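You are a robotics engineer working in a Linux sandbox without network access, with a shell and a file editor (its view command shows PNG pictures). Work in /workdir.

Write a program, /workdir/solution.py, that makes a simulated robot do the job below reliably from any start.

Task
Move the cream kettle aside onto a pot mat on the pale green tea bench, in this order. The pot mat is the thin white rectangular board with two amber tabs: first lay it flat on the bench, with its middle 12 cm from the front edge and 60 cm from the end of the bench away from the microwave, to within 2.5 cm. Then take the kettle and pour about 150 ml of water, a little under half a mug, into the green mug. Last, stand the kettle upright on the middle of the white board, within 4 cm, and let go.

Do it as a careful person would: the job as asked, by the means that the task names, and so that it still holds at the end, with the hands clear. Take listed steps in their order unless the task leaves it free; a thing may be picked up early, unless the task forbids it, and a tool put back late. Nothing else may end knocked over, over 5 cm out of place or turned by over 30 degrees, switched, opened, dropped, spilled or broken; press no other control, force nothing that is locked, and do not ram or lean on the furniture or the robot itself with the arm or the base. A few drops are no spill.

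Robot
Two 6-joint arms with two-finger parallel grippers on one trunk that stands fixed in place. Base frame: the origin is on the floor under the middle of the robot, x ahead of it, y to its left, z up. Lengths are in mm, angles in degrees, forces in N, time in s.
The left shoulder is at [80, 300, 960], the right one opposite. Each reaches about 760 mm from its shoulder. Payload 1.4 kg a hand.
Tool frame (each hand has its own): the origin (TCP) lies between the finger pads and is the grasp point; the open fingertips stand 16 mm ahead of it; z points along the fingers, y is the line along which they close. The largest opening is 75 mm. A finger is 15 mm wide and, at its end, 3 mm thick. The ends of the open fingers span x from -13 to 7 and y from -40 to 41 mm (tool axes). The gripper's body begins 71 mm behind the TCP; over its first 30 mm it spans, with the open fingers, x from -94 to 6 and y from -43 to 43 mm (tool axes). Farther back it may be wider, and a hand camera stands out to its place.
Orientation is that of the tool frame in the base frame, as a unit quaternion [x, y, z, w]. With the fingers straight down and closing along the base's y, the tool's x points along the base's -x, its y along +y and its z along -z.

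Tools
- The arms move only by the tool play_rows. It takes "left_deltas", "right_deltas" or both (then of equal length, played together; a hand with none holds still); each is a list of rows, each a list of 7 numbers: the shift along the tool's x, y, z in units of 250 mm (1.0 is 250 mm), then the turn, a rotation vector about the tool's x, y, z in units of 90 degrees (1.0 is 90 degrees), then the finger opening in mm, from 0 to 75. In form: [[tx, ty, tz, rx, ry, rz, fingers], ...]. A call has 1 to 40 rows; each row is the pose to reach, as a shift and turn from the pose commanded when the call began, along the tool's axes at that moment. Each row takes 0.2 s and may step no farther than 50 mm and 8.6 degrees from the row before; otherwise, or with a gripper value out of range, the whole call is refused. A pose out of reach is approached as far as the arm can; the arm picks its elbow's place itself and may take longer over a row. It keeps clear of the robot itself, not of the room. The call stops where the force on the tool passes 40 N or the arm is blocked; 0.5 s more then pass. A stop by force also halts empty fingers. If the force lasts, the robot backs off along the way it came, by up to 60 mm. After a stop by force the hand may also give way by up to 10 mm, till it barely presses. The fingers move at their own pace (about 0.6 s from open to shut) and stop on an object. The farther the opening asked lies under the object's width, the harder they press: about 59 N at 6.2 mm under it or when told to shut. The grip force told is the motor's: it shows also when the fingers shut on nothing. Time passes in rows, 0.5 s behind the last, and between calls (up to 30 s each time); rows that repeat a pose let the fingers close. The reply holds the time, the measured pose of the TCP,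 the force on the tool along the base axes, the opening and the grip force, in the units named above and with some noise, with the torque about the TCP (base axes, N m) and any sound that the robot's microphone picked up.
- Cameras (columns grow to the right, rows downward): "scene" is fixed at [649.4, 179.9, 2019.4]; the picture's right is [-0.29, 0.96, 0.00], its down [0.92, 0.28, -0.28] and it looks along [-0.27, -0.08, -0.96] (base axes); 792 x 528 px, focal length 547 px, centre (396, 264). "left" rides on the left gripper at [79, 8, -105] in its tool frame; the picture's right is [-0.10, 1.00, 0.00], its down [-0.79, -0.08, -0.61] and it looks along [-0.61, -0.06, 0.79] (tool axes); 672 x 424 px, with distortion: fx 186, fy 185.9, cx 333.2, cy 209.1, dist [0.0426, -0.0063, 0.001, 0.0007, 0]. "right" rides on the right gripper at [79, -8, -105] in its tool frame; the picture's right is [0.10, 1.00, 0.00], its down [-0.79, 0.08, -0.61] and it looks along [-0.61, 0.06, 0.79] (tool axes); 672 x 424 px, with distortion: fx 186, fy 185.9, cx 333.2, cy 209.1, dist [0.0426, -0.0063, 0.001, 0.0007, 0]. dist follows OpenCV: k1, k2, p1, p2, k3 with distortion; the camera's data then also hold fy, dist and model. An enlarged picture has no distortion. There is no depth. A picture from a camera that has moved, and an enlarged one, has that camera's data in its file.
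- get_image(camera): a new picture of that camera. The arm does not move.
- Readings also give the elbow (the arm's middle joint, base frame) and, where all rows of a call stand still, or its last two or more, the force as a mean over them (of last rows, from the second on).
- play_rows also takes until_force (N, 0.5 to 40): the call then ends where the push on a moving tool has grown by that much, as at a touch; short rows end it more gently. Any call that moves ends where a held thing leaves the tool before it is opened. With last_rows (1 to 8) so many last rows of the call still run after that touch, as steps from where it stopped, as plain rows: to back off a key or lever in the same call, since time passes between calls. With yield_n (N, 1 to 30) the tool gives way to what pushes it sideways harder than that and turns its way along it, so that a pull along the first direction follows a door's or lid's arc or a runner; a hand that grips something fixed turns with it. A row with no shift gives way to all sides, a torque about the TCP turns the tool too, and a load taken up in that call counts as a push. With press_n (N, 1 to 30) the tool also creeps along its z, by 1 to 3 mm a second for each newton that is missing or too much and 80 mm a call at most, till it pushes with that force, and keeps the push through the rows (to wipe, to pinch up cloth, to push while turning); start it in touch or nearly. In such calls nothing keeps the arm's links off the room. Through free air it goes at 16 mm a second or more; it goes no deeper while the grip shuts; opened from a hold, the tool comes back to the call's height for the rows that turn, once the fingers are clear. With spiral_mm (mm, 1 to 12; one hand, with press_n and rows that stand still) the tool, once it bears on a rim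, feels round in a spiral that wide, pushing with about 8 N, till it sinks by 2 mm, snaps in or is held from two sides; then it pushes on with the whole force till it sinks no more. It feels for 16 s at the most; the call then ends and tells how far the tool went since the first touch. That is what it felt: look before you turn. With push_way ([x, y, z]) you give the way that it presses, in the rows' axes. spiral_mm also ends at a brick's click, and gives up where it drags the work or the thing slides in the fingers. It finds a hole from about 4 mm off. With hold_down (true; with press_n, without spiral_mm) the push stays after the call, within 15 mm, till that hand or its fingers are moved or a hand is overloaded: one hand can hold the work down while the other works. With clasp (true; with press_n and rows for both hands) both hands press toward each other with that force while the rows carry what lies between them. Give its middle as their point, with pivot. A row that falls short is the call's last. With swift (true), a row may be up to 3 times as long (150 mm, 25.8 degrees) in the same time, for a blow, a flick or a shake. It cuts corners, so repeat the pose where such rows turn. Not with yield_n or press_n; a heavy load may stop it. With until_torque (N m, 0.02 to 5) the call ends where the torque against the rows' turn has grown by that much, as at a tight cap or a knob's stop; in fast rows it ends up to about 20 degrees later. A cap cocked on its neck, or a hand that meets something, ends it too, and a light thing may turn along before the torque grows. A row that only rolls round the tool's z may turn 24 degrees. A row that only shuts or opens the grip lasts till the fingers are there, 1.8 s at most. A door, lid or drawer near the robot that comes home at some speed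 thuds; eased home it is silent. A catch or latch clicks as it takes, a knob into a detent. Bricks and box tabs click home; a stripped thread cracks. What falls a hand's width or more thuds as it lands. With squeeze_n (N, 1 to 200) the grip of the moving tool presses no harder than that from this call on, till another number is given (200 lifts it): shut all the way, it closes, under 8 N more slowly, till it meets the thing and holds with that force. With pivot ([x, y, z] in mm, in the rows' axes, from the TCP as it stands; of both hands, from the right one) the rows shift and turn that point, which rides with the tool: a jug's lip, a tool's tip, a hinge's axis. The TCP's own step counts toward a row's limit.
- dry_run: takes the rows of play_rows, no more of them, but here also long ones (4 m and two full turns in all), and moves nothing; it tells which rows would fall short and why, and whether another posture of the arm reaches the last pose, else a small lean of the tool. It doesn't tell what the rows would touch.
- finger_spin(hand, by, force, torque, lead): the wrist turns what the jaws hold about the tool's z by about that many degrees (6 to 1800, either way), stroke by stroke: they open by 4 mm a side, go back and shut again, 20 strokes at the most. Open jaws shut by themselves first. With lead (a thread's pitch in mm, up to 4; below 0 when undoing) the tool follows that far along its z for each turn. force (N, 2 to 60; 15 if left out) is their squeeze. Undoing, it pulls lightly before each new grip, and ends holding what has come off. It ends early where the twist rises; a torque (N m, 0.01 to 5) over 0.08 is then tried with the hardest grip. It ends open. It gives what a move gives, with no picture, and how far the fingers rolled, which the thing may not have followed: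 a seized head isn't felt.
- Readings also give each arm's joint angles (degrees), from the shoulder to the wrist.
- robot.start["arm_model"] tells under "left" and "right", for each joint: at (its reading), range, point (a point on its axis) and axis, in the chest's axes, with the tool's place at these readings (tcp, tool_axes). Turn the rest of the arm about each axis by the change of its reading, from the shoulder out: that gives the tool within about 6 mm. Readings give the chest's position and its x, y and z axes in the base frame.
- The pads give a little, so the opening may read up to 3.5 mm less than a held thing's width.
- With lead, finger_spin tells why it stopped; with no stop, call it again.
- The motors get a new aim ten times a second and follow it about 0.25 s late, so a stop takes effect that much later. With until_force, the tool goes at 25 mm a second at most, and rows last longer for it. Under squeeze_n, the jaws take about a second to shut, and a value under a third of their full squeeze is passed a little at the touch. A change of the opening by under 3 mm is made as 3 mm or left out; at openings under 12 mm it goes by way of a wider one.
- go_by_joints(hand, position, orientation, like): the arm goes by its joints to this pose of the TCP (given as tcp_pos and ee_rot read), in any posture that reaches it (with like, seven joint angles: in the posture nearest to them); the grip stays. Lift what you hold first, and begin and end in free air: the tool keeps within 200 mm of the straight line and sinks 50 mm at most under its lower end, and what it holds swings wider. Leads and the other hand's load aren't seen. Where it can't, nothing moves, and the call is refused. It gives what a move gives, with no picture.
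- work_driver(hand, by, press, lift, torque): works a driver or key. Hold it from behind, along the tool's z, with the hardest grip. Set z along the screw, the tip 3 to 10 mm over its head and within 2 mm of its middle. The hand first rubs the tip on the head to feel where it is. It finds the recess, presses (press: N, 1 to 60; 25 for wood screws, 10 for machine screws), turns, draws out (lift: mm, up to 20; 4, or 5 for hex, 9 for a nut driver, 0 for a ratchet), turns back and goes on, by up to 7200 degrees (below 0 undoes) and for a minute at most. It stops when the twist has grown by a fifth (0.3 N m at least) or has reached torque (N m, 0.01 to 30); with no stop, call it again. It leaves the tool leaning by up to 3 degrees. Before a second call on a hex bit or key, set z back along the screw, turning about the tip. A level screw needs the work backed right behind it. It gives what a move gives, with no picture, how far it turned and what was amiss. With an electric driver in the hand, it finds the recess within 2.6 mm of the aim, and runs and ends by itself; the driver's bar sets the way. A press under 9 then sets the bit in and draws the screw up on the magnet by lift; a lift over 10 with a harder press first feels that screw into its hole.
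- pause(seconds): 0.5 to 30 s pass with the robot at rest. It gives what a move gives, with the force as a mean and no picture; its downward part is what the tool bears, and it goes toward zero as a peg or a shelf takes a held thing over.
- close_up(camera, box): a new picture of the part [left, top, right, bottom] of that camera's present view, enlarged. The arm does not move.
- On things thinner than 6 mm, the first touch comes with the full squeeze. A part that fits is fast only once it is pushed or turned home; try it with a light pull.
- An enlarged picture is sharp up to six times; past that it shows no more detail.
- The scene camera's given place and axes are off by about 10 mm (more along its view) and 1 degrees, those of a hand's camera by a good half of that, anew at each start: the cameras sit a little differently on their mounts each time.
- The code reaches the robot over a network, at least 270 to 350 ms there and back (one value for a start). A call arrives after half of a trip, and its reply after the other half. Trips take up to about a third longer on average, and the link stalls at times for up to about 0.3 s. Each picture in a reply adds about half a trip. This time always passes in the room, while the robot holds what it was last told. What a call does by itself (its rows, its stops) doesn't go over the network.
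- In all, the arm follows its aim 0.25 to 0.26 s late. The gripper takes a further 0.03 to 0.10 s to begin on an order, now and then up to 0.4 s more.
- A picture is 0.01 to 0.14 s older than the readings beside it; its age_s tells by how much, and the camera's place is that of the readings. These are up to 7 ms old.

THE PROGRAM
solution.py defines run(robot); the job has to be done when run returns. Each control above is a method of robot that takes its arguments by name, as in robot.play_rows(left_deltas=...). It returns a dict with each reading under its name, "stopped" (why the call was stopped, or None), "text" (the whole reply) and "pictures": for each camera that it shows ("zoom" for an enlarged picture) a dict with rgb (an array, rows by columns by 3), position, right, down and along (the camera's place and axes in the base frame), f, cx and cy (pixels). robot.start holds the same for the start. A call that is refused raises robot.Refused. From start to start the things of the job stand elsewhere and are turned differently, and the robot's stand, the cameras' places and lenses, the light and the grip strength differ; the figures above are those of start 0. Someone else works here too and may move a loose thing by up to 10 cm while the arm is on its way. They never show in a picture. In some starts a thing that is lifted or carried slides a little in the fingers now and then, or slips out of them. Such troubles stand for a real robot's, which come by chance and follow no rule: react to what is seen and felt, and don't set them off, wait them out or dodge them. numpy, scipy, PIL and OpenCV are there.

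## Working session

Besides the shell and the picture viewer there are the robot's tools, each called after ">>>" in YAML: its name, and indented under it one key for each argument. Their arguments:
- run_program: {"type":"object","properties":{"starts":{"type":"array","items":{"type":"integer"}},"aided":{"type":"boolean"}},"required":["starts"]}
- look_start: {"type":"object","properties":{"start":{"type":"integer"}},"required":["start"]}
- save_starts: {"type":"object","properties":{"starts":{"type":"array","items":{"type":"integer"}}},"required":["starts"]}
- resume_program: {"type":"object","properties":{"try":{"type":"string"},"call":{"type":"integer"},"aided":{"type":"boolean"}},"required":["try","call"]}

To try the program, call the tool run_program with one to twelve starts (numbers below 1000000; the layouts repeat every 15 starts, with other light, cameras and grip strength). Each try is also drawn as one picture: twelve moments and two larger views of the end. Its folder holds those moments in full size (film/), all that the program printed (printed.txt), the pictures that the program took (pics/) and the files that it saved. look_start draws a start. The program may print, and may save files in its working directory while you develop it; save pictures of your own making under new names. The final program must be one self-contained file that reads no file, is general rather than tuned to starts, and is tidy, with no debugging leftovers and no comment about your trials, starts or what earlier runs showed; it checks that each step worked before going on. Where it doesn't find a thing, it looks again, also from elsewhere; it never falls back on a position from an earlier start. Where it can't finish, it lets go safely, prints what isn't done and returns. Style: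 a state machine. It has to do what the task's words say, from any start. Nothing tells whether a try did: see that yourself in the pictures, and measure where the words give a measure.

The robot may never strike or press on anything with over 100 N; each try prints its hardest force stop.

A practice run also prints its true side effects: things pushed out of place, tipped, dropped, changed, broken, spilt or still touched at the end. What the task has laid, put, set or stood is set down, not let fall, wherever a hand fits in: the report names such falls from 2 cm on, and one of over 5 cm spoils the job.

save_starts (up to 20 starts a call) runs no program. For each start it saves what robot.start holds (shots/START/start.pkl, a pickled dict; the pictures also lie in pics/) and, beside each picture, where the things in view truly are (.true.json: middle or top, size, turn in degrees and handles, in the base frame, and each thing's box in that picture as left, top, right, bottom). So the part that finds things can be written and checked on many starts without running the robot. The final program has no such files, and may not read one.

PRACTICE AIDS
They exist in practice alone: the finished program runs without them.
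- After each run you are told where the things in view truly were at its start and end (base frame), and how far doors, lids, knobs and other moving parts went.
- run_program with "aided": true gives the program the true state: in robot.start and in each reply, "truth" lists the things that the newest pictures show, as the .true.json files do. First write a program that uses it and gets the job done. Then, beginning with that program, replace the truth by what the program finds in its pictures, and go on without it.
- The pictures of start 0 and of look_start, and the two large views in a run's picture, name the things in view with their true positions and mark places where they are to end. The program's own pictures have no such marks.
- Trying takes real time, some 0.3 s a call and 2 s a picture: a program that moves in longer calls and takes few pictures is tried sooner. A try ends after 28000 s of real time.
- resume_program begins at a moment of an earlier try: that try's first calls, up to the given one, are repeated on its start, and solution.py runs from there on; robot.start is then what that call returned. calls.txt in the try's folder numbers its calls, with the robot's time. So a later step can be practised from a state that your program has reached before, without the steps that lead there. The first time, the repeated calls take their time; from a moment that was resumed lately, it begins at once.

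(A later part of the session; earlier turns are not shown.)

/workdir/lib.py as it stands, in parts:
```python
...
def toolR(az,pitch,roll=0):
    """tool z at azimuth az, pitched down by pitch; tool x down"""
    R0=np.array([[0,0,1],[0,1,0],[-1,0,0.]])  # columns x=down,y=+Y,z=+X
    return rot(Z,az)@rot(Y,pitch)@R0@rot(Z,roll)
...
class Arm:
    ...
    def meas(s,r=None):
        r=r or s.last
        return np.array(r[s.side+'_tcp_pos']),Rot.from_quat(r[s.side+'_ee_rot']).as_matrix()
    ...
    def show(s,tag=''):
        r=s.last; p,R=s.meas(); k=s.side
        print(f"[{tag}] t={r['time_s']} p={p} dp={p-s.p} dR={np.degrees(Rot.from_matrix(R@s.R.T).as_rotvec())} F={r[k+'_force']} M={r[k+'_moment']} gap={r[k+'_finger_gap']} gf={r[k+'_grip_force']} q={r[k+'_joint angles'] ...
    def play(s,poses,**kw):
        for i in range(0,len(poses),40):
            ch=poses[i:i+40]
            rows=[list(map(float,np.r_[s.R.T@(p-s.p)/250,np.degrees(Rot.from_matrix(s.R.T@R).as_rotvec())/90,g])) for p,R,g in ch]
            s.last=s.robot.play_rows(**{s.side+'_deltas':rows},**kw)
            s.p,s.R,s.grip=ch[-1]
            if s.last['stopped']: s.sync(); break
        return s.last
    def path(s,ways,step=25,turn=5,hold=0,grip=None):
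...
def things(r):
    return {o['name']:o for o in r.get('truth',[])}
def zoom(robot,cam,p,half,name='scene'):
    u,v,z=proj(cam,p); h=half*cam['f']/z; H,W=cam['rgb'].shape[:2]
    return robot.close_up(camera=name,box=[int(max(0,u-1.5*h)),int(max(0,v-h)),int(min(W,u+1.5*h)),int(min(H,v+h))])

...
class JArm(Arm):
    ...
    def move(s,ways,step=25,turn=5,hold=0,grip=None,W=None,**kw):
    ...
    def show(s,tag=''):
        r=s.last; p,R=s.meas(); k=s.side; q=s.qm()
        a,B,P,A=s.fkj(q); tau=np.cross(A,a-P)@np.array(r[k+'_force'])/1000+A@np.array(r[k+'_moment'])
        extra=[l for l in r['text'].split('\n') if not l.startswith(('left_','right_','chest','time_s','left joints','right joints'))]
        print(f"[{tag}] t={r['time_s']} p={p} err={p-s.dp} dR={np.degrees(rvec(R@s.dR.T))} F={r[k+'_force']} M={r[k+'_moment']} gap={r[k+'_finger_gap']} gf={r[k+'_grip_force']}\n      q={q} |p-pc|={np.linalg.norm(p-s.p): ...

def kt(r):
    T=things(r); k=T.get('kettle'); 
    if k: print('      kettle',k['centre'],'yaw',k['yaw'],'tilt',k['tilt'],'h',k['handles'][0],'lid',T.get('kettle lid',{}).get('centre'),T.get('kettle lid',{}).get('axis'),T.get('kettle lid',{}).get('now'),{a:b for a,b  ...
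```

>>> run_program:
  starts: [13]
  aided: true

```text
start 13: the program ran to its end; ended at 29 s after 19 calls; force stops 0; side effects: none; picture: runs/008_start13/film.png
truly, at the start (base frame, mm): place mat blank middle [472.0, -237.0, 902.0], turned -90.0 degrees; tea bench top [608.0, 100.0, 900.0], turned -90.0 degrees; kettle middle [688.0, 87.0, 1014.0], turned -90.0 degrees; mug middle [447.0, 234.0, 947.0], turned 135.0 degrees; microwave power dial middle [438.0, 417.0, 1094.0], turned to 180.0 degrees (shut 0.0, open 180.0); teaspoon middle [417.0, -520.0, 907.0], turned -90.0 degrees; kitchen scale tare button middle [489.0, -555.0, 919.0], slid to -0.0 (shut 0.0, open 2.0); tea bench first drawer middle [511.0, 430.0, 797.0], slid to 0.0 (shut 0.0, open 320.0); kitchen scale middle [575.0, -500.0, 909.0], turned -90.0 degrees; microwave door middle [466.0, 646.0, 1041.0], turned to 0.0 degrees (shut 0.0, open 100.0); kettle switch middle [591.0, 63.0, 938.0], turned to 0.0 degrees (shut 0.0, open 14.0); tea bench second drawer middle [511.0, -230.0, 797.0], slid to 0.0 (shut 0.0, open 320.0); toaster browning dial middle [587.0, -230.0, 938.0], turned to 100.0 degrees (shut 0.0, open 250.0); kettle lid middle [689.0, 115.0, 1115.0], turned to -0.0 degrees (shut 0.0, open 82.0); kettle base middle [688.0, 118.0, 911.0], turned -90.0 degrees
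truly, at the end (base frame, mm): place mat blank middle [472.0, -237.0, 902.0], turned -90.0 degrees; tea bench top [608.0, 100.0, 900.0], turned -90.0 degrees; kettle middle [688.0, 87.0, 1014.0], turned -90.0 degrees; mug middle [447.0, 234.0, 947.0], turned 135.0 degrees; teaspoon middle [417.0, -520.0, 907.0], turned -90.0 degrees; kitchen scale tare button middle [489.0, -555.0, 919.0], slid to -0.0 (shut 0.0, open 2.0); kettle switch middle [591.0, 63.0, 938.0], turned to 0.0 degrees (shut 0.0, open 14.0); microwave timer dial middle [438.0, 417.0, 997.0], turned to 0.0 degrees (shut 0.0, open 300.0); kitchen scale middle [575.0, -500.0, 909.0], turned -90.0 degrees; microwave power dial middle [438.0, 417.0, 1094.0], turned to 180.0 degrees (shut 0.0, open 180.0); tea bench first drawer middle [511.0, 430.0, 797.0], slid to 0.0 (shut 0.0, open 320.0); kettle base middle [688.0, 118.0, 911.0], turned -90.0 degrees; toaster cancel button middle [590.0, -170.0, 938.0], slid to -0.0 (shut 0.0, open 2.0); tea bench second drawer middle [511.0, -230.0, 797.0], slid to 0.0 (shut 0.0, open 320.0); toaster browning dial middle [587.0, -230.0, 938.0], turned to 100.0 degrees (shut 0.0, open 250.0); kettle lid middle [689.0, 115.0, 1115.0], turned to -0.0 degrees (shut 0.0, open 82.0)
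truly, parts that move: microwave power dial turns from 0 (shut) to 180 (open) degrees: 180 at the start, 180 to 180 on the way, 180 at the end; kitchen scale tare button slides from 0 (shut) to 2 (open) mm: -0 at the start, -0 to -0 on the way, -0 at the end; tea bench first drawer slides from 0 (shut) to 320 (open) mm: 0 at the start, 0 to 0 on the way, 0 at the end; microwave door turns from 0 (shut) to 100 (open) degrees: 0 at the start, 0 to 0 on the way, 0 at the end; kettle switch turns from 0 (shut) to 14 (open) degrees: 0 at the start, 0 to 0 on the way, 0 at the end; tea bench second drawer slides from 0 (shut) to 320 (open) mm: 0 at the start, 0 to 0 on the way, 0 at the end; toaster browning dial turns from 0 (shut) to 250 (open) degrees: 100 at the start, 100 to 100 on the way, 100 at the end; kettle lid turns from 0 (shut) to 82 (open) degrees: -0 at the start, -0 to -0 on the way, -0 at the end
 -0.3] None [303.1 128.8 889.8]
10.0 poserr 65 roterr 14.7 dq [ 1.2  0.3  2.  11.6 -4.8  0.2] F [-11.2, 0.6, -1.1] None [303.3 128.7 889.8]
11.0 poserr 71 roterr 16.2 dq [ 1.3  0.4  2.2 12.7 -5.3  0.2] F [-12.1, 0.2, 0.3] None [303.6 128.6 890.1]
12.0 poserr 77 roterr 17.7 dq [ 1.4  0.4  2.4 13.9 -5.7  0.2] F [-12.4, -1.0, 0.4] None [303.9 128.5 890.1]
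13.0 poserr 84 roterr 19.2 dq [ 1.5  0.5  2.6 15.  -6.2  0.2] F [-12.8, 0.6, 0.6] None [304.1 128.4 890. ]
14.0 poserr 90 roterr 20.6 dq [ 1.6  0.5  2.7 16.  -6.7  0.4] F [-13.3, -0.2, 0.1] None [304.2 128.5 889.5]
15.0 poserr 97 roterr 22.1 dq [ 1.7  0.6  2.9 17.2 -7.2  0.4] F [-16.2, 0.1, 0.0] None [304.5 128.4 889.5]
16.0 poserr 103 roterr 23.5 dq [ 1.9  0.6  3.1 18.4 -7.6  0.5] F [-15.7, 1.5, 1.2] None [304.6 128.3 889.5]
17.0 poserr 110 roterr 24.9 dq [ 2.   0.6  3.3 19.5 -8.   0.5] F [-15.9, 0.4, 1.1] None [305.1 128.2 889.7]
18.0 poserr 116 roterr 26.4 dq [ 2.1  0.7  3.5 20.7 -8.5  0.5] F [-16.6, 0.2, -0.1] None [305.4 128.2 889.7]
19.0 poserr 123 roterr 27.8 dq [ 2.2  0.7  3.7 21.7 -9.   0.5] F [-17.5, 0.1, 1.2] None [305.6 128.1 889.6]
20.0 poserr 147 roterr 33.7 dq [  2.4   0.8   4.   26.9 -11.1   0.4] F [-0.5, -0.4, 0.9] stopped in row 2 (left hand): the arm was blocked (hand on something outside); the commanded pose is now the measured one [287.9 132.3 893.3]
[] t=27.9 p=[300.8 127.9 890.1] err=[-1.3 -1.6  0.9] dR=[-0.4  0.3  0.2] F=[-0.8, 0.2, 0.5] M=[-0.04, -0.01, -0.08] gap=0.0 gf=44.6
      q=[ 30.5  17.6 105.3  58.3  88.5  29.9] |p-pc|=14 q-qc=[  2.5   0.8   4.   23.7 -10.1   0.4] tau=[0.17, -0.11, 0.13, 0.18, -0.08, -0.09] tau1N=[0.172, 0.06, 0.277, 0.206, -0.084, 0.0] ['stops so far: 1']
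joints poserr 129 roterr 29.1 dq [ 2.3  0.8  4.  22.6 -9.7  0.7] F [-16.0, -2.2, 3.1] None [306.  126.7 889.5]
time_s: 29.1
left_tcp_pos: [306.0, 126.7, 889.5]
left_ee_rot: [0.001, 1.0, -0.009, -0.005]
left_force: [-16.0, -2.2, 3.1]
left_moment: [-0.27, -0.42, 0.18]
left_finger_gap: 0.0
left_grip_force: 44.4
left_joint angles: [30.3, 17.6, 0.0, 105.3, 57.2, 88.9, 30.2]
left_elbow: [146.1, 250.0, 1212.0]
right_tcp_pos: [236.6, -462.1, 1034.7]
right_ee_rot: [0.003, 1.0, -0.004, -0.001]
right_force: [0.3, 0.1, -0.4]
right_moment: [0.0, -0.02, 0.0]
right_finger_gap: 74.9
right_grip_force: 0.0
right_joint angles: [-36.1, 1.4, 0.0, 90.8, 87.7, 90.4, -35.8]
right_elbow: [80.9, -315.1, 1223.9]
chest position: [-0.5, 0.0, 959.9]
chest axes: [[1.0, 0.0, 0.0006], [0.0, 1.0, 0.0], [-0.0006, 0.0, 1.0]]
stops so far: 1
```

```bash
cd /workdir; d=$(ls -d runs/* | tail -1); cat $d/printed.txt | head -50
```

```text
[pre] t=3.7 p=[301.1 126.7 890.4] err=[ 1.1 -3.3  5.4] dR=[-0.9 -0.4 -0. ] F=[-0.6, -0.2, 1.6] M=[-0.03, 0.08, -0.01] gap=0.0 gf=45.1
      q=[ 32.4  12.  111.4  51.6  92.2  32.3] |p-pc|=6 q-qc=[ 0.1 -0.5 -0.6  0.3 -0.5  0.1] tau=[0.16, -0.36, -0.17, 0.17, -0.18, 0.0] tau1N=[0.0, 0.276, 0.221, -0.016, 0.017, -0.001] []
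[touch] t=6.0 p=[302.3 129.3 889.9] err=[-32.7  -0.7   4.9] dR=[-0.3  6.5 -0.7] F=[-9.7, 0.2, 1.7] M=[0.08, -0.27, 0.02] gap=0.0 gf=44.4
      q=[ 30.4  17.7 105.3  58.2  89.   29.6] |p-pc|=33 q-qc=[ 1.2 -0.9  1.3  5.2 -3.4  0.5] tau=[1.59, -0.06, 2.2, 1.91, -0.62, 0.02] tau1N=[0.0, 0.275, 0.195, -0.043, 0.025, -0.0] []
6.0 poserr 39 roterr 8.9 dq [ 0.7  0.2  1.2  7.1 -2.9  0.1] F [-6.0, 0.2, 0.9] None [302.3 128.8 890.1]
7.0 poserr 45 roterr 10.4 dq [ 0.9  0.2  1.4  8.2 -3.3  0.1] F [-5.0, -0.9, 0.6] None [302.7 128.8 890.1]
8.0 poserr 52 roterr 11.9 dq [ 1.   0.2  1.6  9.3 -3.9  0.1] F [-10.3, 0.0, -0.2] None [302.9 128.9 889.8]
9.0 poserr 58 roterr 13.3 dq [ 1.1  0.3  1.8 10.4 -4.3  0.2] F [-8.6, -1.0, -0.3] None [303.1 128.8 889.8]
10.0 poserr 65 roterr 14.7 dq [ 1.2  0.3  2.  11.6 -4.8  0.2] F [-11.2, 0.6, -1.1] None [303.3 128.7 889.8]
11.0 poserr 71 roterr 16.2 dq [ 1.3  0.4  2.2 12.7 -5.3  0.2] F [-12.1, 0.2, 0.3] None [303.6 128.6 890.1]
12.0 poserr 77 roterr 17.7 dq [ 1.4  0.4  2.4 13.9 -5.7  0.2] F [-12.4, -1.0, 0.4] None [303.9 128.5 890.1]
13.0 poserr 84 roterr 19.2 dq [ 1.5  0.5  2.6 15.  -6.2  0.2] F [-12.8, 0.6, 0.6] None [304.1 128.4 890. ]
14.0 poserr 90 roterr 20.6 dq [ 1.6  0.5  2.7 16.  -6.7  0.4] F [-13.3, -0.2, 0.1] None [304.2 128.5 889.5]
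15.0 poserr 97 roterr 22.1 dq [ 1.7  0.6  2.9 17.2 -7.2  0.4] F [-16.2, 0.1, 0.0] None [304.5 128.4 889.5]
16.0 poserr 103 roterr 23.5 dq [ 1.9  0.6  3.1 18.4 -7.6  0.5] F [-15.7, 1.5, 1.2] None [304.6 128.3 889.5]
17.0 poserr 110 roterr 24.9 dq [ 2.   0.6  3.3 19.5 -8.   0.5] F [-15.9, 0.4, 1.1] None [305.1 128.2 889.7]
18.0 poserr 116 roterr 26.4 dq [ 2.1  0.7  3.5 20.7 -8.5  0.5] F [-16.6, 0.2, -0.1] None [305.4 128.2 889.7]
19.0 poserr 123 roterr 27.8 dq [ 2.2  0.7  3.7 21.7 -9.   0.5] F [-17.5, 0.1, 1.2] None [305.6 128.1 889.6]
20.0 poserr 147 roterr 33.7 dq [  2.4   0.8   4.   26.9 -11.1   0.4] F [-0.5, -0.4, 0.9] stopped in row 2 (left hand): the arm was blocked (hand on something outside); the commanded pose is now the measured one [287.9 132.3 893.3]
[] t=27.9 p=[300.8 127.9 890.1] err=[-1.3 -1.6  0.9] dR=[-0.4  0.3  0.2] F=[-0.8, 0.2, 0.5] M=[-0.04, -0.01, -0.08] gap=0.0 gf=44.6
      q=[ 30.5  17.6 105.3  58.3  88.5  29.9] |p-pc|=14 q-qc=[  2.5   0.8   4.   23.7 -10.1   0.4] tau=[0.17, -0.11, 0.13, 0.18, -0.08, -0.09] tau1N=[0.172, 0.06, 0.277, 0.206, -0.084, 0.0] ['stops so far: 1']
joints poserr 129 roterr 29.1 dq [ 2.3  0.8  4.  22.6 -9.7  0.7] F [-16.0, -2.2, 3.1] None [306.  126.7 889.5]
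time_s: 29.1
left_tcp_pos: [306.0, 126.7, 889.5]
left_ee_rot: [0.001, 1.0, -0.009, -0.005]
left_force: [-16.0, -2.2, 3.1]
left_moment: [-0.27, -0.42, 0.18]
left_finger_gap: 0.0
left_grip_force: 44.4
left_joint angles: [30.3, 17.6, 0.0, 105.3, 57.2, 88.9, 30.2]
left_elbow: [146.1, 250.0, 1212.0]
right_tcp_pos: [236.6, -462.1, 1034.7]
right_ee_rot: [0.003, 1.0, -0.004, -0.001]
right_force: [0.3, 0.1, -0.4]
right_moment: [0.0, -0.02, 0.0]
right_finger_gap: 74.9
right_grip_force: 0.0
right_joint angles: [-36.1, 1.4, 0.0, 90.8, 87.7, 90.4, -35.8]
right_elbow: [80.9, -315.1, 1223.9]
chest position: [-0.5, 0.0, 959.9]
chest axes: [[1.0, 0.0, 0.0006], [0.0, 1.0, 0.0], [-0.0006, 0.0, 1.0]]
stops so far: 1
```

```bash
cd /workdir; cat > solution.py <<'EOF'
import sys; sys.path.insert(0,'/workdir')
from lib import *
def run(robot):
    s=robot.start; T=things(s); cam=s['pictures']['scene']
    L=JArm(robot,'left')
    h0=np.array(T['kettle']['handles'][0]); K0=h0+[0,125,-113]
    m=T['mug']; a=np.radians(m['yaw']); mug=np.array(m['centre'])-19*np.array([np.cos(a),np.sin(a),0]); mug[2]=995
    h=h0+[3,8,10]
    R=toolR(0,5,-4)
    L.move([((330,260,1080),toolR(-10,65)),((420,120,1130),toolR(-20,30)),(h-110*R[:,2]+[0,0,10],R)],grip=65,hold=2); L.show('pre')
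    L.move([(h,None)],step=10,hold=2); L.show('in')
    L.move([(None,None)],grip=0,hold=5); L.show('shut')
    g,Rg=L.meas(); g=g-K0
    def tool(K,Rk): return K+Rk@g,Rk@Rg
    L.com=Rg.T@(np.array([0,-5,60])-g)
    r=L.move([(L.dp+[0,0,5],None)],step=1,hold=0,W=10); L.show(f'lift')
    # one call: up and in
    import types
    P=[]; play=L.play; L.play=lambda rows,**k:(P.extend(rows),setattr(L,'p',rows[-1][0]),setattr(L,'R',rows[-1][1]),{'text':''})[-1]
    p0,R0=L.p,L.R
    L.move([tool(K0+[-5,0,20],np.eye(3))],step=6,W=13)
    L.move([tool(K0+[-20,0,60],np.eye(3))],step=10)
    L.move([tool(np.array([470,mug[1]-150,980]),np.eye(3))],step=15,hold=2)
    L.p,L.R=p0,R0; L.play=play; print(len(P))
    L.play(P); L.show('carried')
    r=robot.get_image(camera='scene'); kt(r)
    if L.last['stopped']: return
    robot.get_image(camera='left')
    L.last=robot.pause(seconds=2); L.show('pause')
    for dz in (20,-20,20):
        L.move([(L.dp+[0,0,dz],None)],step=5,hold=2); L.show('z')
        r=robot.get_image(camera='left'); kt(r)
EOF
```

```text
(no output)
```

>>> run_program:
  starts: [13]
  aided: true

```text
start 13: the program ran to its end; ended at 32 s after 14 calls; force stops 0; side effects: kettle is still touched; picture: runs/009_start13/film.png
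truly, at the start (base frame, mm): place mat blank middle [472.0, -237.0, 902.0], turned -90.0 degrees; tea bench top [608.0, 100.0, 900.0], turned -90.0 degrees; kettle middle [688.0, 87.0, 1014.0], turned -90.0 degrees; mug middle [447.0, 234.0, 947.0], turned 135.0 degrees; microwave power dial middle [438.0, 417.0, 1094.0], turned to 180.0 degrees (shut 0.0, open 180.0); teaspoon middle [417.0, -520.0, 907.0], turned -90.0 degrees; kitchen scale tare button middle [489.0, -555.0, 919.0], slid to -0.0 (shut 0.0, open 2.0); tea bench first drawer middle [511.0, 430.0, 797.0], slid to 0.0 (shut 0.0, open 320.0); kitchen scale middle [575.0, -500.0, 909.0], turned -90.0 degrees; microwave door middle [466.0, 646.0, 1041.0], turned to 0.0 degrees (shut 0.0, open 100.0); kettle switch middle [591.0, 63.0, 938.0], turned to 0.0 degrees (shut 0.0, open 14.0); tea bench second drawer middle [511.0, -230.0, 797.0], slid to 0.0 (shut 0.0, open 320.0); toaster browning dial middle [587.0, -230.0, 938.0], turned to 100.0 degrees (shut 0.0, open 250.0); kettle lid middle [689.0, 115.0, 1115.0], turned to -0.0 degrees (shut 0.0, open 82.0); kettle base middle [688.0, 118.0, 911.0], turned -90.0 degrees
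truly, at the end (base frame, mm): place mat blank middle [472.0, -237.0, 902.0], turned -90.0 degrees; tea bench top [608.0, 100.0, 900.0], turned -90.0 degrees; kettle middle [472.0, 36.0, 1075.0], turned -91.0 degrees; mug middle [447.0, 234.0, 947.0], turned 135.0 degrees; kettle lid middle [474.0, 66.0, 1175.0], turned to -0.0 degrees (shut 0.0, open 82.0); kettle switch middle [374.0, 12.0, 1000.0], turned to 0.0 degrees (shut 0.0, open 14.0); teaspoon middle [417.0, -520.0, 907.0], turned -90.0 degrees; toaster cancel button middle [590.0, -170.0, 938.0], slid to -0.0 (shut 0.0, open 2.0); toaster browning dial middle [587.0, -230.0, 938.0], turned to 100.0 degrees (shut 0.0, open 250.0); toaster lever middle [696.0, -200.0, 1026.0], slid to -0.0 (shut 0.0, open 76.0); kitchen scale tare button middle [489.0, -555.0, 919.0], slid to -0.0 (shut 0.0, open 2.0); toaster middle [727.0, -200.0, 995.0], turned -90.0 degrees; kettle base middle [688.0, 118.0, 911.0], turned -90.0 degrees; kitchen scale middle [575.0, -500.0, 909.0], turned -90.0 degrees; tea bench second drawer middle [511.0, -230.0, 797.0], slid to 0.0 (shut 0.0, open 320.0)
truly, parts that move: microwave power dial turns from 0 (shut) to 180 (open) degrees: 180 at the start, 180 to 180 on the way, 180 at the end; kitchen scale tare button slides from 0 (shut) to 2 (open) mm: -0 at the start, -0 to -0 on the way, -0 at the end; tea bench first drawer slides from 0 (shut) to 320 (open) mm: 0 at the start, 0 to 0 on the way, 0 at the end; microwave door turns from 0 (shut) to 100 (open) degrees: 0 at the start, 0 to 0 on the way, 0 at the end; kettle switch turns from 0 (shut) to 14 (open) degrees: 0 at the start, 0 to 0 on the way, 0 at the end; tea bench second drawer slides from 0 (shut) to 320 (open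) mm: 0 at the start, 0 to 0 on the way, 0 at the end; toaster browning dial turns from 0 (shut) to 250 (open) degrees: 100 at the start, 100 to 100 on the way, 100 at the end; kettle lid turns from 0 (shut) to 82 (open) degrees: -0 at the start, -0 to -0 on the way, -0 at the end
04, 0.397, 0.146, -0.017, 0.119] []
[lift] t=13.8 p=[ 688.3    1.3 1049.9] err=[-2.7  0.3  5.9] dR=[ 0.8 -0.4 -0.3] F=[-6.9, 3.8, -10.2] M=[-0.97, 0.0, 0.07] gap=22.8 gf=58.0
      q=[ 32.4  51.4  54.8 -10.8 122.1   6.1] |p-pc|=101 q-qc=[ 0.2  3.4  3.7  8.2 -1.1  5.3] tau=[-0.4, 5.61, 4.8, 2.15, 0.5, 0.78] tau1N=[0.0, 0.609, 0.402, 0.15, -0.017, 0.112] []
25
[carried] t=19.8 p=[ 471.3  -50.  1102.6] err=[ 1.2 -1.8 -6.6] dR=[ 2.5  0.6 -0. ] F=[3.9, -6.7, -9.9] M=[-1.19, 0.15, 0.0] gap=23.1 gf=57.7
      q=[ 54.3  18.8  93.4 -13.5 143.5   8.8] |p-pc|=82 q-qc=[ 0.1  4.9  2.4  6.6 -1.9  6.6] tau=[1.39, 5.22, 2.44, 0.26, -1.38, 1.47] tau1N=[0.0, 0.409, 0.324, 0.075, -0.03, 0.115] []
      kettle [473.0, 35.0, 1061.0] yaw -91.0 tilt 1 h [472.0, -58.0, 1078.0] lid [475.0, 64.0, 1161.0] [1.0, -0.01, -0.01] -0.0 {}
[pause] t=23.8 p=[ 471.1  -49.9 1102.5] err=[ 1.  -1.7 -6.7] dR=[ 2.5  0.7 -0. ] F=[3.5, -4.9, -10.4] M=[-1.2, 0.16, 0.02] gap=23.1 gf=57.9
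      q=[ 54.3  18.8  93.5 -13.5 143.6   8.8] |p-pc|=82 q-qc=[ 0.1  4.9  2.5  6.6 -1.8  6.6] tau=[0.77, 5.22, 2.83, 0.46, -1.09, 1.4] tau1N=[0.0, 0.409, 0.324, 0.074, -0.03, 0.115] []
[z] t=25.9 p=[ 472.   -48.5 1117.8] err=[  1.9  -0.3 -11.4] dR=[2.4 0.6 0. ] F=[1.0, -2.1, -14.0] M=[-1.34, 0.06, 0.05] gap=23.1 gf=57.6
      q=[ 54.1  18.3  90.7 -10.2 143.5   8.8] |p-pc|=87 q-qc=[-0.1  4.8  3.7  5.5 -1.9  6.6] tau=[0.47, 6.36, 4.63, 1.16, -0.69, 1.41] tau1N=[0.0, 0.409, 0.326, 0.074, -0.03, 0.115] []
      kettle [472.0, 35.0, 1076.0] yaw -91.0 tilt 1 h [471.0, -58.0, 1093.0] lid [474.0, 65.0, 1177.0] [1.0, -0.01, -0.01] -0.0 {}
[z] t=28.6 p=[ 470.8  -47.9 1105.6] err=[ 0.7  0.3 -3.6] dR=[ 2.4  0.6 -0. ] F=[2.9, -4.7, -10.9] M=[-1.18, 0.15, 0.01] gap=23.1 gf=58.1
      q=[ 54.2  18.3  93.6 -13.3 143.6   8.8] |p-pc|=78 q-qc=[-0.   4.4  2.6  6.8 -1.8  6.6] tau=[0.91, 5.4, 3.12, 0.6, -1.07, 1.37] tau1N=[0.0, 0.407, 0.324, 0.075, -0.03, 0.115] []
      kettle [471.0, 36.0, 1064.0] yaw -91.0 tilt 1 h [470.0, -57.0, 1081.0] lid [473.0, 66.0, 1164.0] [1.0, -0.01, -0.01] -0.0 {}
[z] t=31.3 p=[ 471.1  -48.2 1115.7] err=[  1.    0.  -13.5] dR=[ 2.6  0.7 -0.1] F=[0.7, -0.9, -15.8] M=[-1.3, 0.1, 0.01] gap=23.1 gf=58.2
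      q=[ 54.2  18.2  91.2 -10.5 143.5   8.8] |p-pc|=89 q-qc=[-0.   4.7  4.2  5.2 -1.9  6.6] tau=[0.12, 7.13, 5.54, 1.6, -0.58, 1.32] tau1N=[0.0, 0.408, 0.325, 0.074, -0.031, 0.115] []
      kettle [472.0, 36.0, 1074.0] yaw -91.0 tilt 1 h [471.0, -57.0, 1091.0] lid [474.0, 66.0, 1175.0] [1.0, -0.01, -0.01] -0.0 {}
```

```bash
cd /workdir; d=$(ls -d runs/* | tail -1); cat $d/printed.txt | head -50; cp $d/film.png tmp/a.png
```

```text
[pre] t=5.8 p=[ 581.1    3.9 1059.3] err=[-0.3  2.9  0.7] dR=[-0.1  0.5 -0.3] F=[-4.2, 3.9, -0.4] M=[-0.01, 0.09, -0.06] gap=65.0 gf=0.2
      q=[ 39.1  28.5  90.  -21.5 128.6   8.6] |p-pc|=3 q-qc=[-0.4 -0.6  0.4  0.8 -0.7  0.5] tau=[-0.73, -0.28, 1.0, 0.54, 0.54, -0.17] tau1N=[0.0, 0.491, 0.365, 0.122, -0.023, 0.119] []
[in] t=9.5 p=[ 688.3    0.6 1046.2] err=[-2.7 -0.4  7.2] dR=[-0.8 -0.6  0.3] F=[-6.7, 4.5, -1.5] M=[-0.06, -0.04, 0.03] gap=65.0 gf=0.0
      q=[ 32.5  51.5  55.8 -12.2 122.6   7.5] |p-pc|=8 q-qc=[ 0.3 -1.   0.9 -0.7  0.5  0.4] tau=[-0.85, 0.25, 1.26, 0.76, 0.73, -0.14] tau1N=[0.0, 0.602, 0.396, 0.144, -0.017, 0.118] []
[shut] t=12.0 p=[ 688.1   -0.8 1045.2] err=[-2.9 -1.8  6.2] dR=[-0.2 -0.5 -0.5] F=[-5.6, 2.4, -0.1] M=[0.04, -0.01, 0.09] gap=22.8 gf=58.1
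      q=[ 32.5  51.5  55.8 -12.  121.9   7. ] |p-pc|=7 q-qc=[ 0.3 -1.   0.9 -0.5 -0.2 -0.1] tau=[0.09, -0.43, 0.54, 0.42, 0.45, -0.14] tau1N=[0.0, 0.604, 0.397, 0.146, -0.017, 0.119] []
[lift] t=13.8 p=[ 688.3    1.3 1049.9] err=[-2.7  0.3  5.9] dR=[ 0.8 -0.4 -0.3] F=[-6.9, 3.8, -10.2] M=[-0.97, 0.0, 0.07] gap=22.8 gf=58.0
      q=[ 32.4  51.4  54.8 -10.8 122.1   6.1] |p-pc|=101 q-qc=[ 0.2  3.4  3.7  8.2 -1.1  5.3] tau=[-0.4, 5.61, 4.8, 2.15, 0.5, 0.78] tau1N=[0.0, 0.609, 0.402, 0.15, -0.017, 0.112] []
25
[carried] t=19.8 p=[ 471.3  -50.  1102.6] err=[ 1.2 -1.8 -6.6] dR=[ 2.5  0.6 -0. ] F=[3.9, -6.7, -9.9] M=[-1.19, 0.15, 0.0] gap=23.1 gf=57.7
      q=[ 54.3  18.8  93.4 -13.5 143.5   8.8] |p-pc|=82 q-qc=[ 0.1  4.9  2.4  6.6 -1.9  6.6] tau=[1.39, 5.22, 2.44, 0.26, -1.38, 1.47] tau1N=[0.0, 0.409, 0.324, 0.075, -0.03, 0.115] []
      kettle [473.0, 35.0, 1061.0] yaw -91.0 tilt 1 h [472.0, -58.0, 1078.0] lid [475.0, 64.0, 1161.0] [1.0, -0.01, -0.01] -0.0 {}
[pause] t=23.8 p=[ 471.1  -49.9 1102.5] err=[ 1.  -1.7 -6.7] dR=[ 2.5  0.7 -0. ] F=[3.5, -4.9, -10.4] M=[-1.2, 0.16, 0.02] gap=23.1 gf=57.9
      q=[ 54.3  18.8  93.5 -13.5 143.6   8.8] |p-pc|=82 q-qc=[ 0.1  4.9  2.5  6.6 -1.8  6.6] tau=[0.77, 5.22, 2.83, 0.46, -1.09, 1.4] tau1N=[0.0, 0.409, 0.324, 0.074, -0.03, 0.115] []
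[z] t=25.9 p=[ 472.   -48.5 1117.8] err=[  1.9  -0.3 -11.4] dR=[2.4 0.6 0. ] F=[1.0, -2.1, -14.0] M=[-1.34, 0.06, 0.05] gap=23.1 gf=57.6
      q=[ 54.1  18.3  90.7 -10.2 143.5   8.8] |p-pc|=87 q-qc=[-0.1  4.8  3.7  5.5 -1.9  6.6] tau=[0.47, 6.36, 4.63, 1.16, -0.69, 1.41] tau1N=[0.0, 0.409, 0.326, 0.074, -0.03, 0.115] []
      kettle [472.0, 35.0, 1076.0] yaw -91.0 tilt 1 h [471.0, -58.0, 1093.0] lid [474.0, 65.0, 1177.0] [1.0, -0.01, -0.01] -0.0 {}
[z] t=28.6 p=[ 470.8  -47.9 1105.6] err=[ 0.7  0.3 -3.6] dR=[ 2.4  0.6 -0. ] F=[2.9, -4.7, -10.9] M=[-1.18, 0.15, 0.01] gap=23.1 gf=58.1
      q=[ 54.2  18.3  93.6 -13.3 143.6   8.8] |p-pc|=78 q-qc=[-0.   4.4  2.6  6.8 -1.8  6.6] tau=[0.91, 5.4, 3.12, 0.6, -1.07, 1.37] tau1N=[0.0, 0.407, 0.324, 0.075, -0.03, 0.115] []
      kettle [471.0, 36.0, 1064.0] yaw -91.0 tilt 1 h [470.0, -57.0, 1081.0] lid [473.0, 66.0, 1164.0] [1.0, -0.01, -0.01] -0.0 {}
[z] t=31.3 p=[ 471.1  -48.2 1115.7] err=[  1.    0.  -13.5] dR=[ 2.6  0.7 -0.1] F=[0.7, -0.9, -15.8] M=[-1.3, 0.1, 0.01] gap=23.1 gf=58.2
      q=[ 54.2  18.2  91.2 -10.5 143.5   8.8] |p-pc|=89 q-qc=[-0.   4.7  4.2  5.2 -1.9  6.6] tau=[0.12, 7.13, 5.54, 1.6, -0.58, 1.32] tau1N=[0.0, 0.408, 0.325, 0.074, -0.031, 0.115] []
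      kettle [472.0, 36.0, 1074.0] yaw -91.0 tilt 1 h [471.0, -57.0, 1091.0] lid [474.0, 66.0, 1175.0] [1.0, -0.01, -0.01] -0.0 {}
```

View /workdir/tmp/a.png

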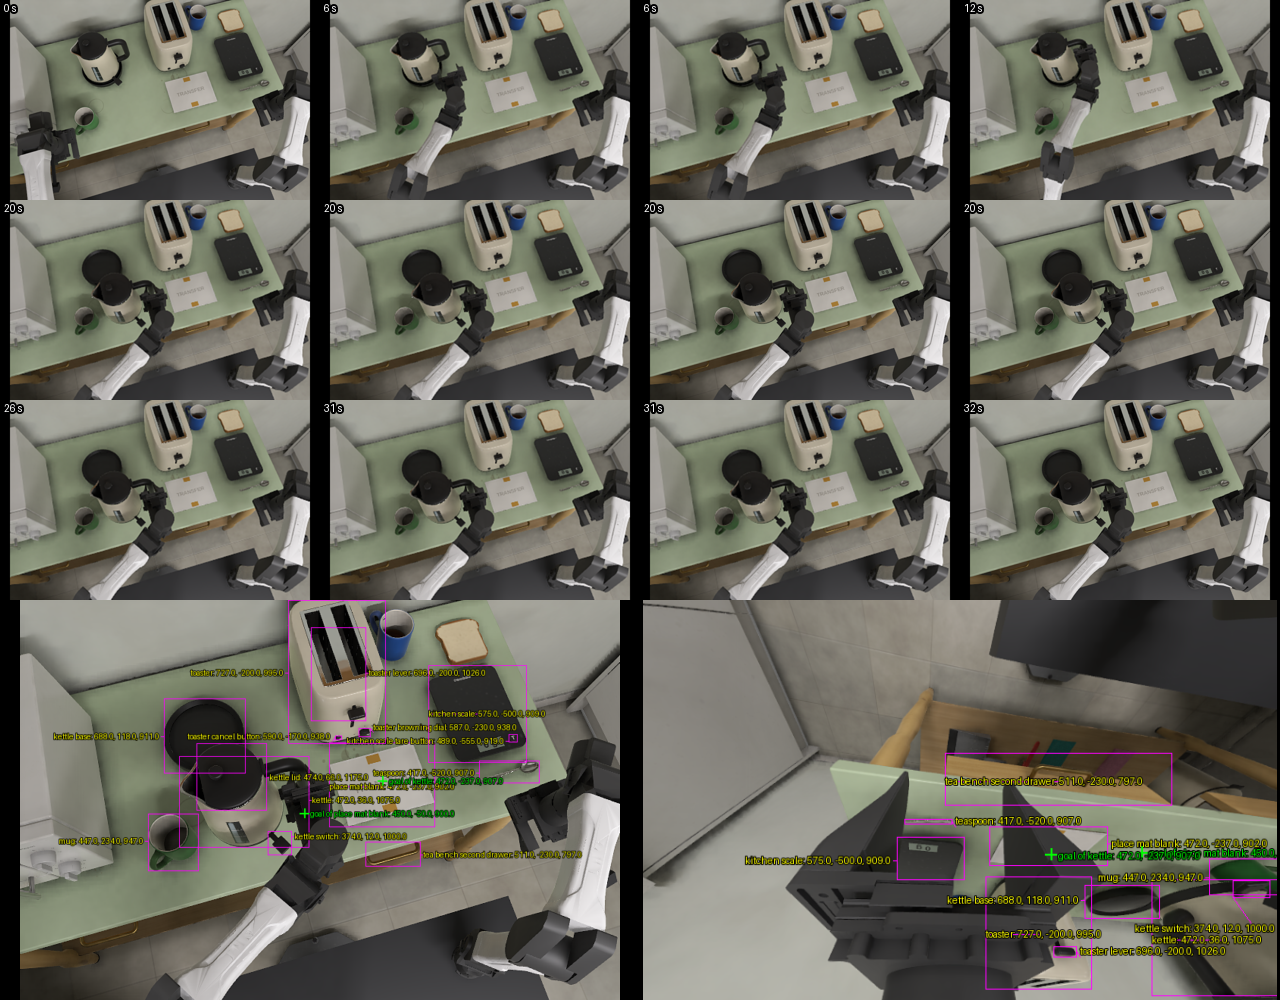

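```bash
cd /workdir; python3 - <<'EOF'
s=open('/workdir/solution.py').read()
s=s[:s.index("    robot.get_image(camera='left')\n    L.last=robot.pause")]
s+='''    L.W=14
    sp=np.array([0,78,194.])
    def pose(th,d=12):
        Rk=rot(X,-th); z=max(1035,930+190*np.cos(np.radians(th)))
        S=np.array([mug[0],mug[1]+10-d,z+8]); return tool(S-Rk@sp,Rk)
    def info(r):
        T=things(r); print('   ',T.get('mug'),[o for o in r['truth'] if 'water' in o['name']]); kt(r)
    L.move([pose(t,d) for t,d in ((10,60),(20,45),(30,30),(40,20),(45,12))],step=12,turn=3,hold=2); L.show('45')
    info(zoom(robot,cam,mug,130))
    for th in range(48,90,3):
        L.move([pose(th)],step=12,turn=1,hold=5); L.show(th)
        info(zoom(robot,cam,mug,70))
    L.move([pose(t,d) for t,d in ((70,12),(45,12),(30,30),(10,60),(0,70))],step=12,turn=4,hold=2); L.show('0')
    info(zoom(robot,cam,mug,70))
'''
open('/workdir/solution.py','w').write(s)
EOF
```

```text
(no output)
```

>>> run_program:
  starts: [13]
  aided: true

```text
start 13: the program ran to its end; ended at 95 s after 38 calls; force stops 0; side effects: spilled 129 ml or g; kettle is still touched; kettle doesn't lie flat; something was spilt; picture: runs/010_start13/film.png
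truly, at the start (base frame, mm): place mat blank middle [472.0, -237.0, 902.0], turned -90.0 degrees; tea bench top [608.0, 100.0, 900.0], turned -90.0 degrees; kettle middle [688.0, 87.0, 1014.0], turned -90.0 degrees; mug middle [447.0, 234.0, 947.0], turned 135.0 degrees; microwave power dial middle [438.0, 417.0, 1094.0], turned to 180.0 degrees (shut 0.0, open 180.0); teaspoon middle [417.0, -520.0, 907.0], turned -90.0 degrees; kitchen scale tare button middle [489.0, -555.0, 919.0], slid to -0.0 (shut 0.0, open 2.0); tea bench first drawer middle [511.0, 430.0, 797.0], slid to 0.0 (shut 0.0, open 320.0); kitchen scale middle [575.0, -500.0, 909.0], turned -90.0 degrees; microwave door middle [466.0, 646.0, 1041.0], turned to 0.0 degrees (shut 0.0, open 100.0); kettle switch middle [591.0, 63.0, 938.0], turned to 0.0 degrees (shut 0.0, open 14.0); tea bench second drawer middle [511.0, -230.0, 797.0], slid to 0.0 (shut 0.0, open 320.0); toaster browning dial middle [587.0, -230.0, 938.0], turned to 100.0 degrees (shut 0.0, open 250.0); kettle lid middle [689.0, 115.0, 1115.0], turned to -0.0 degrees (shut 0.0, open 82.0); kettle base middle [688.0, 118.0, 911.0], turned -90.0 degrees
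truly, at the end (base frame, mm): place mat blank middle [472.0, -237.0, 902.0], turned -90.0 degrees; tea bench top [608.0, 100.0, 900.0], turned -90.0 degrees; kettle middle [464.0, 42.0, 1172.0], turned -93.0 degrees; mug middle [448.0, 240.0, 947.0], turned 137.0 degrees; kettle lid middle [477.0, 92.0, 1262.0], turned to -0.0 degrees (shut 0.0, open 82.0); kettle switch middle [358.0, 8.0, 1114.0], turned to -0.0 degrees (shut 0.0, open 14.0); teaspoon middle [417.0, -520.0, 907.0], turned -90.0 degrees; kitchen scale tare button middle [489.0, -555.0, 919.0], slid to -0.0 (shut 0.0, open 2.0); toaster cancel button middle [590.0, -170.0, 938.0], slid to -0.0 (shut 0.0, open 2.0); toaster lever middle [696.0, -200.0, 1026.0], slid to -0.0 (shut 0.0, open 76.0); kitchen scale middle [575.0, -500.0, 909.0], turned -90.0 degrees; toaster browning dial middle [587.0, -230.0, 938.0], turned to 100.0 degrees (shut 0.0, open 250.0); toaster middle [727.0, -200.0, 995.0], turned -90.0 degrees; kettle base middle [688.0, 118.0, 911.0], turned -90.0 degrees; tea bench second drawer middle [511.0, -230.0, 797.0], slid to 0.0 (shut 0.0, open 320.0)
truly, parts that move: microwave power dial turns from 0 (shut) to 180 (open) degrees: 180 at the start, 180 to 180 on the way, 180 at the end; kitchen scale tare button slides from 0 (shut) to 2 (open) mm: -0 at the start, -0 to -0 on the way, -0 at the end; tea bench first drawer slides from 0 (shut) to 320 (open) mm: 0 at the start, 0 to 0 on the way, 0 at the end; microwave door turns from 0 (shut) to 100 (open) degrees: 0 at the start, 0 to 0 on the way, 0 at the end; kettle switch turns from 0 (shut) to 14 (open) degrees: 0 at the start, 0 to 0 on the way, -0 at the end; tea bench second drawer slides from 0 (shut) to 320 (open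) mm: 0 at the start, 0 to 0 on the way, 0 at the end; toaster browning dial turns from 0 (shut) to 250 (open) degrees: 100 at the start, 100 to 100 on the way, 100 at the end; kettle lid turns from 0 (shut) to 82 (open) degrees: -0 at the start, -0 to -0 on the way, -0 at the end
 is now the measured one']
    {'name': 'mug', 'centre': [448.0, 240.0, 947.0], 'size': [116.0, 78.0, 95.0], 'yaw': 137.0, 'tilt': 0, 'foot_top_z': [900.0, 995.0], 'handles': [[409.0, 276.0, 955.0]]} []
      kettle [413.0, 127.0, 1159.0] yaw -87.0 tilt 81 h [425.0, 115.0, 1252.0] lid [484.0, 202.0, 1147.0] [0.71, -0.69, -0.17] -0.0 {}
[84] t=83.0 p=[ 451.3  151.7 1267.9] err=[-9.3 16.5 35.9] dR=[-5.9 -7.6  1.1] F=[-0.4, 0.2, -10.2] M=[0.31, -0.86, -0.07] gap=22.8 gf=58.2
      q=[ 22.6 -21.2 119.2 -16.3 109.3  90.8] |p-pc|=0 q-qc=[-1.7  1.7  7.5 13.7 -0.5 -5.7] tau=[0.05, 3.25, 4.34, 1.79, -0.13, -0.78] tau1N=[0.0, 0.44, 0.536, 0.285, -0.007, -0.112] ['stops so far: 14', 'stopped in row 12 (left hand): the arm was blocked; the commanded pose is now the measured one']
    {'name': 'mug', 'centre': [448.0, 240.0, 947.0], 'size': [116.0, 78.0, 95.0], 'yaw': 137.0, 'tilt': 0, 'foot_top_z': [900.0, 995.0], 'handles': [[409.0, 276.0, 955.0]]} []
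      kettle [420.0, 128.0, 1157.0] yaw -87.0 tilt 83 h [432.0, 121.0, 1251.0] lid [492.0, 202.0, 1141.0] [0.7, -0.7, -0.14] -0.0 {}
[87] t=87.2 p=[ 448.9  160.  1263.6] err=[-11.7  14.7  27.5] dR=[-5.3 -6.   1.1] F=[1.2, -1.9, -9.9] M=[0.27, -0.86, -0.12] gap=22.8 gf=58.0
      q=[ 21.  -22.6 120.1 -14.4 107.8  94. ] |p-pc|=0 q-qc=[-1.3  1.1  8.  15.4  0.  -5.9] tau=[0.69, 3.73, 4.3, 1.76, -0.42, -0.75] tau1N=[0.0, 0.432, 0.534, 0.283, -0.007, -0.117] ['stops so far: 15', 'stopped in row 11 (left hand): the arm was blocked; the commanded pose is now the measured one']
    {'name': 'mug', 'centre': [448.0, 240.0, 947.0], 'size': [116.0, 78.0, 95.0], 'yaw': 137.0, 'tilt': 0, 'foot_top_z': [900.0, 995.0], 'handles': [[409.0, 276.0, 955.0]]} []
      kettle [413.0, 134.0, 1169.0] yaw -91.0 tilt 85 h [424.0, 132.0, 1263.0] lid [487.0, 206.0, 1151.0] [0.68, -0.72, -0.09] -0.0 {}
[0] t=94.7 p=[ 466.2  -32.4 1236.9] err=[  5.6   3.7 172. ] dR=[-10.8 -18.5   5.7] F=[-2.4, 4.6, -13.0] M=[-0.9, 0.09, 0.01] gap=22.8 gf=58.1
      q=[ 55.3  16.3  89.1 -42.1 148.9  -7.2] |p-pc|=97 q-qc=[  1.    3.5 -13.4 -10.9   3.2  -8.9] tau=[-1.08, 4.19, 4.53, 1.21, 1.84, 0.5] tau1N=[0.0, 0.412, 0.337, 0.085, 0.096, 0.082] ['stops so far: 15']
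    {'name': 'mug', 'centre': [448.0, 240.0, 947.0], 'size': [116.0, 78.0, 95.0], 'yaw': 137.0, 'tilt': 0, 'foot_top_z': [900.0, 995.0], 'handles': [[409.0, 276.0, 955.0]]} []
      kettle [464.0, 42.0, 1172.0] yaw -93.0 tilt 15 h [461.0, -45.0, 1209.0] lid [477.0, 92.0, 1262.0] [0.99, -0.07, -0.1] -0.0 {}
```

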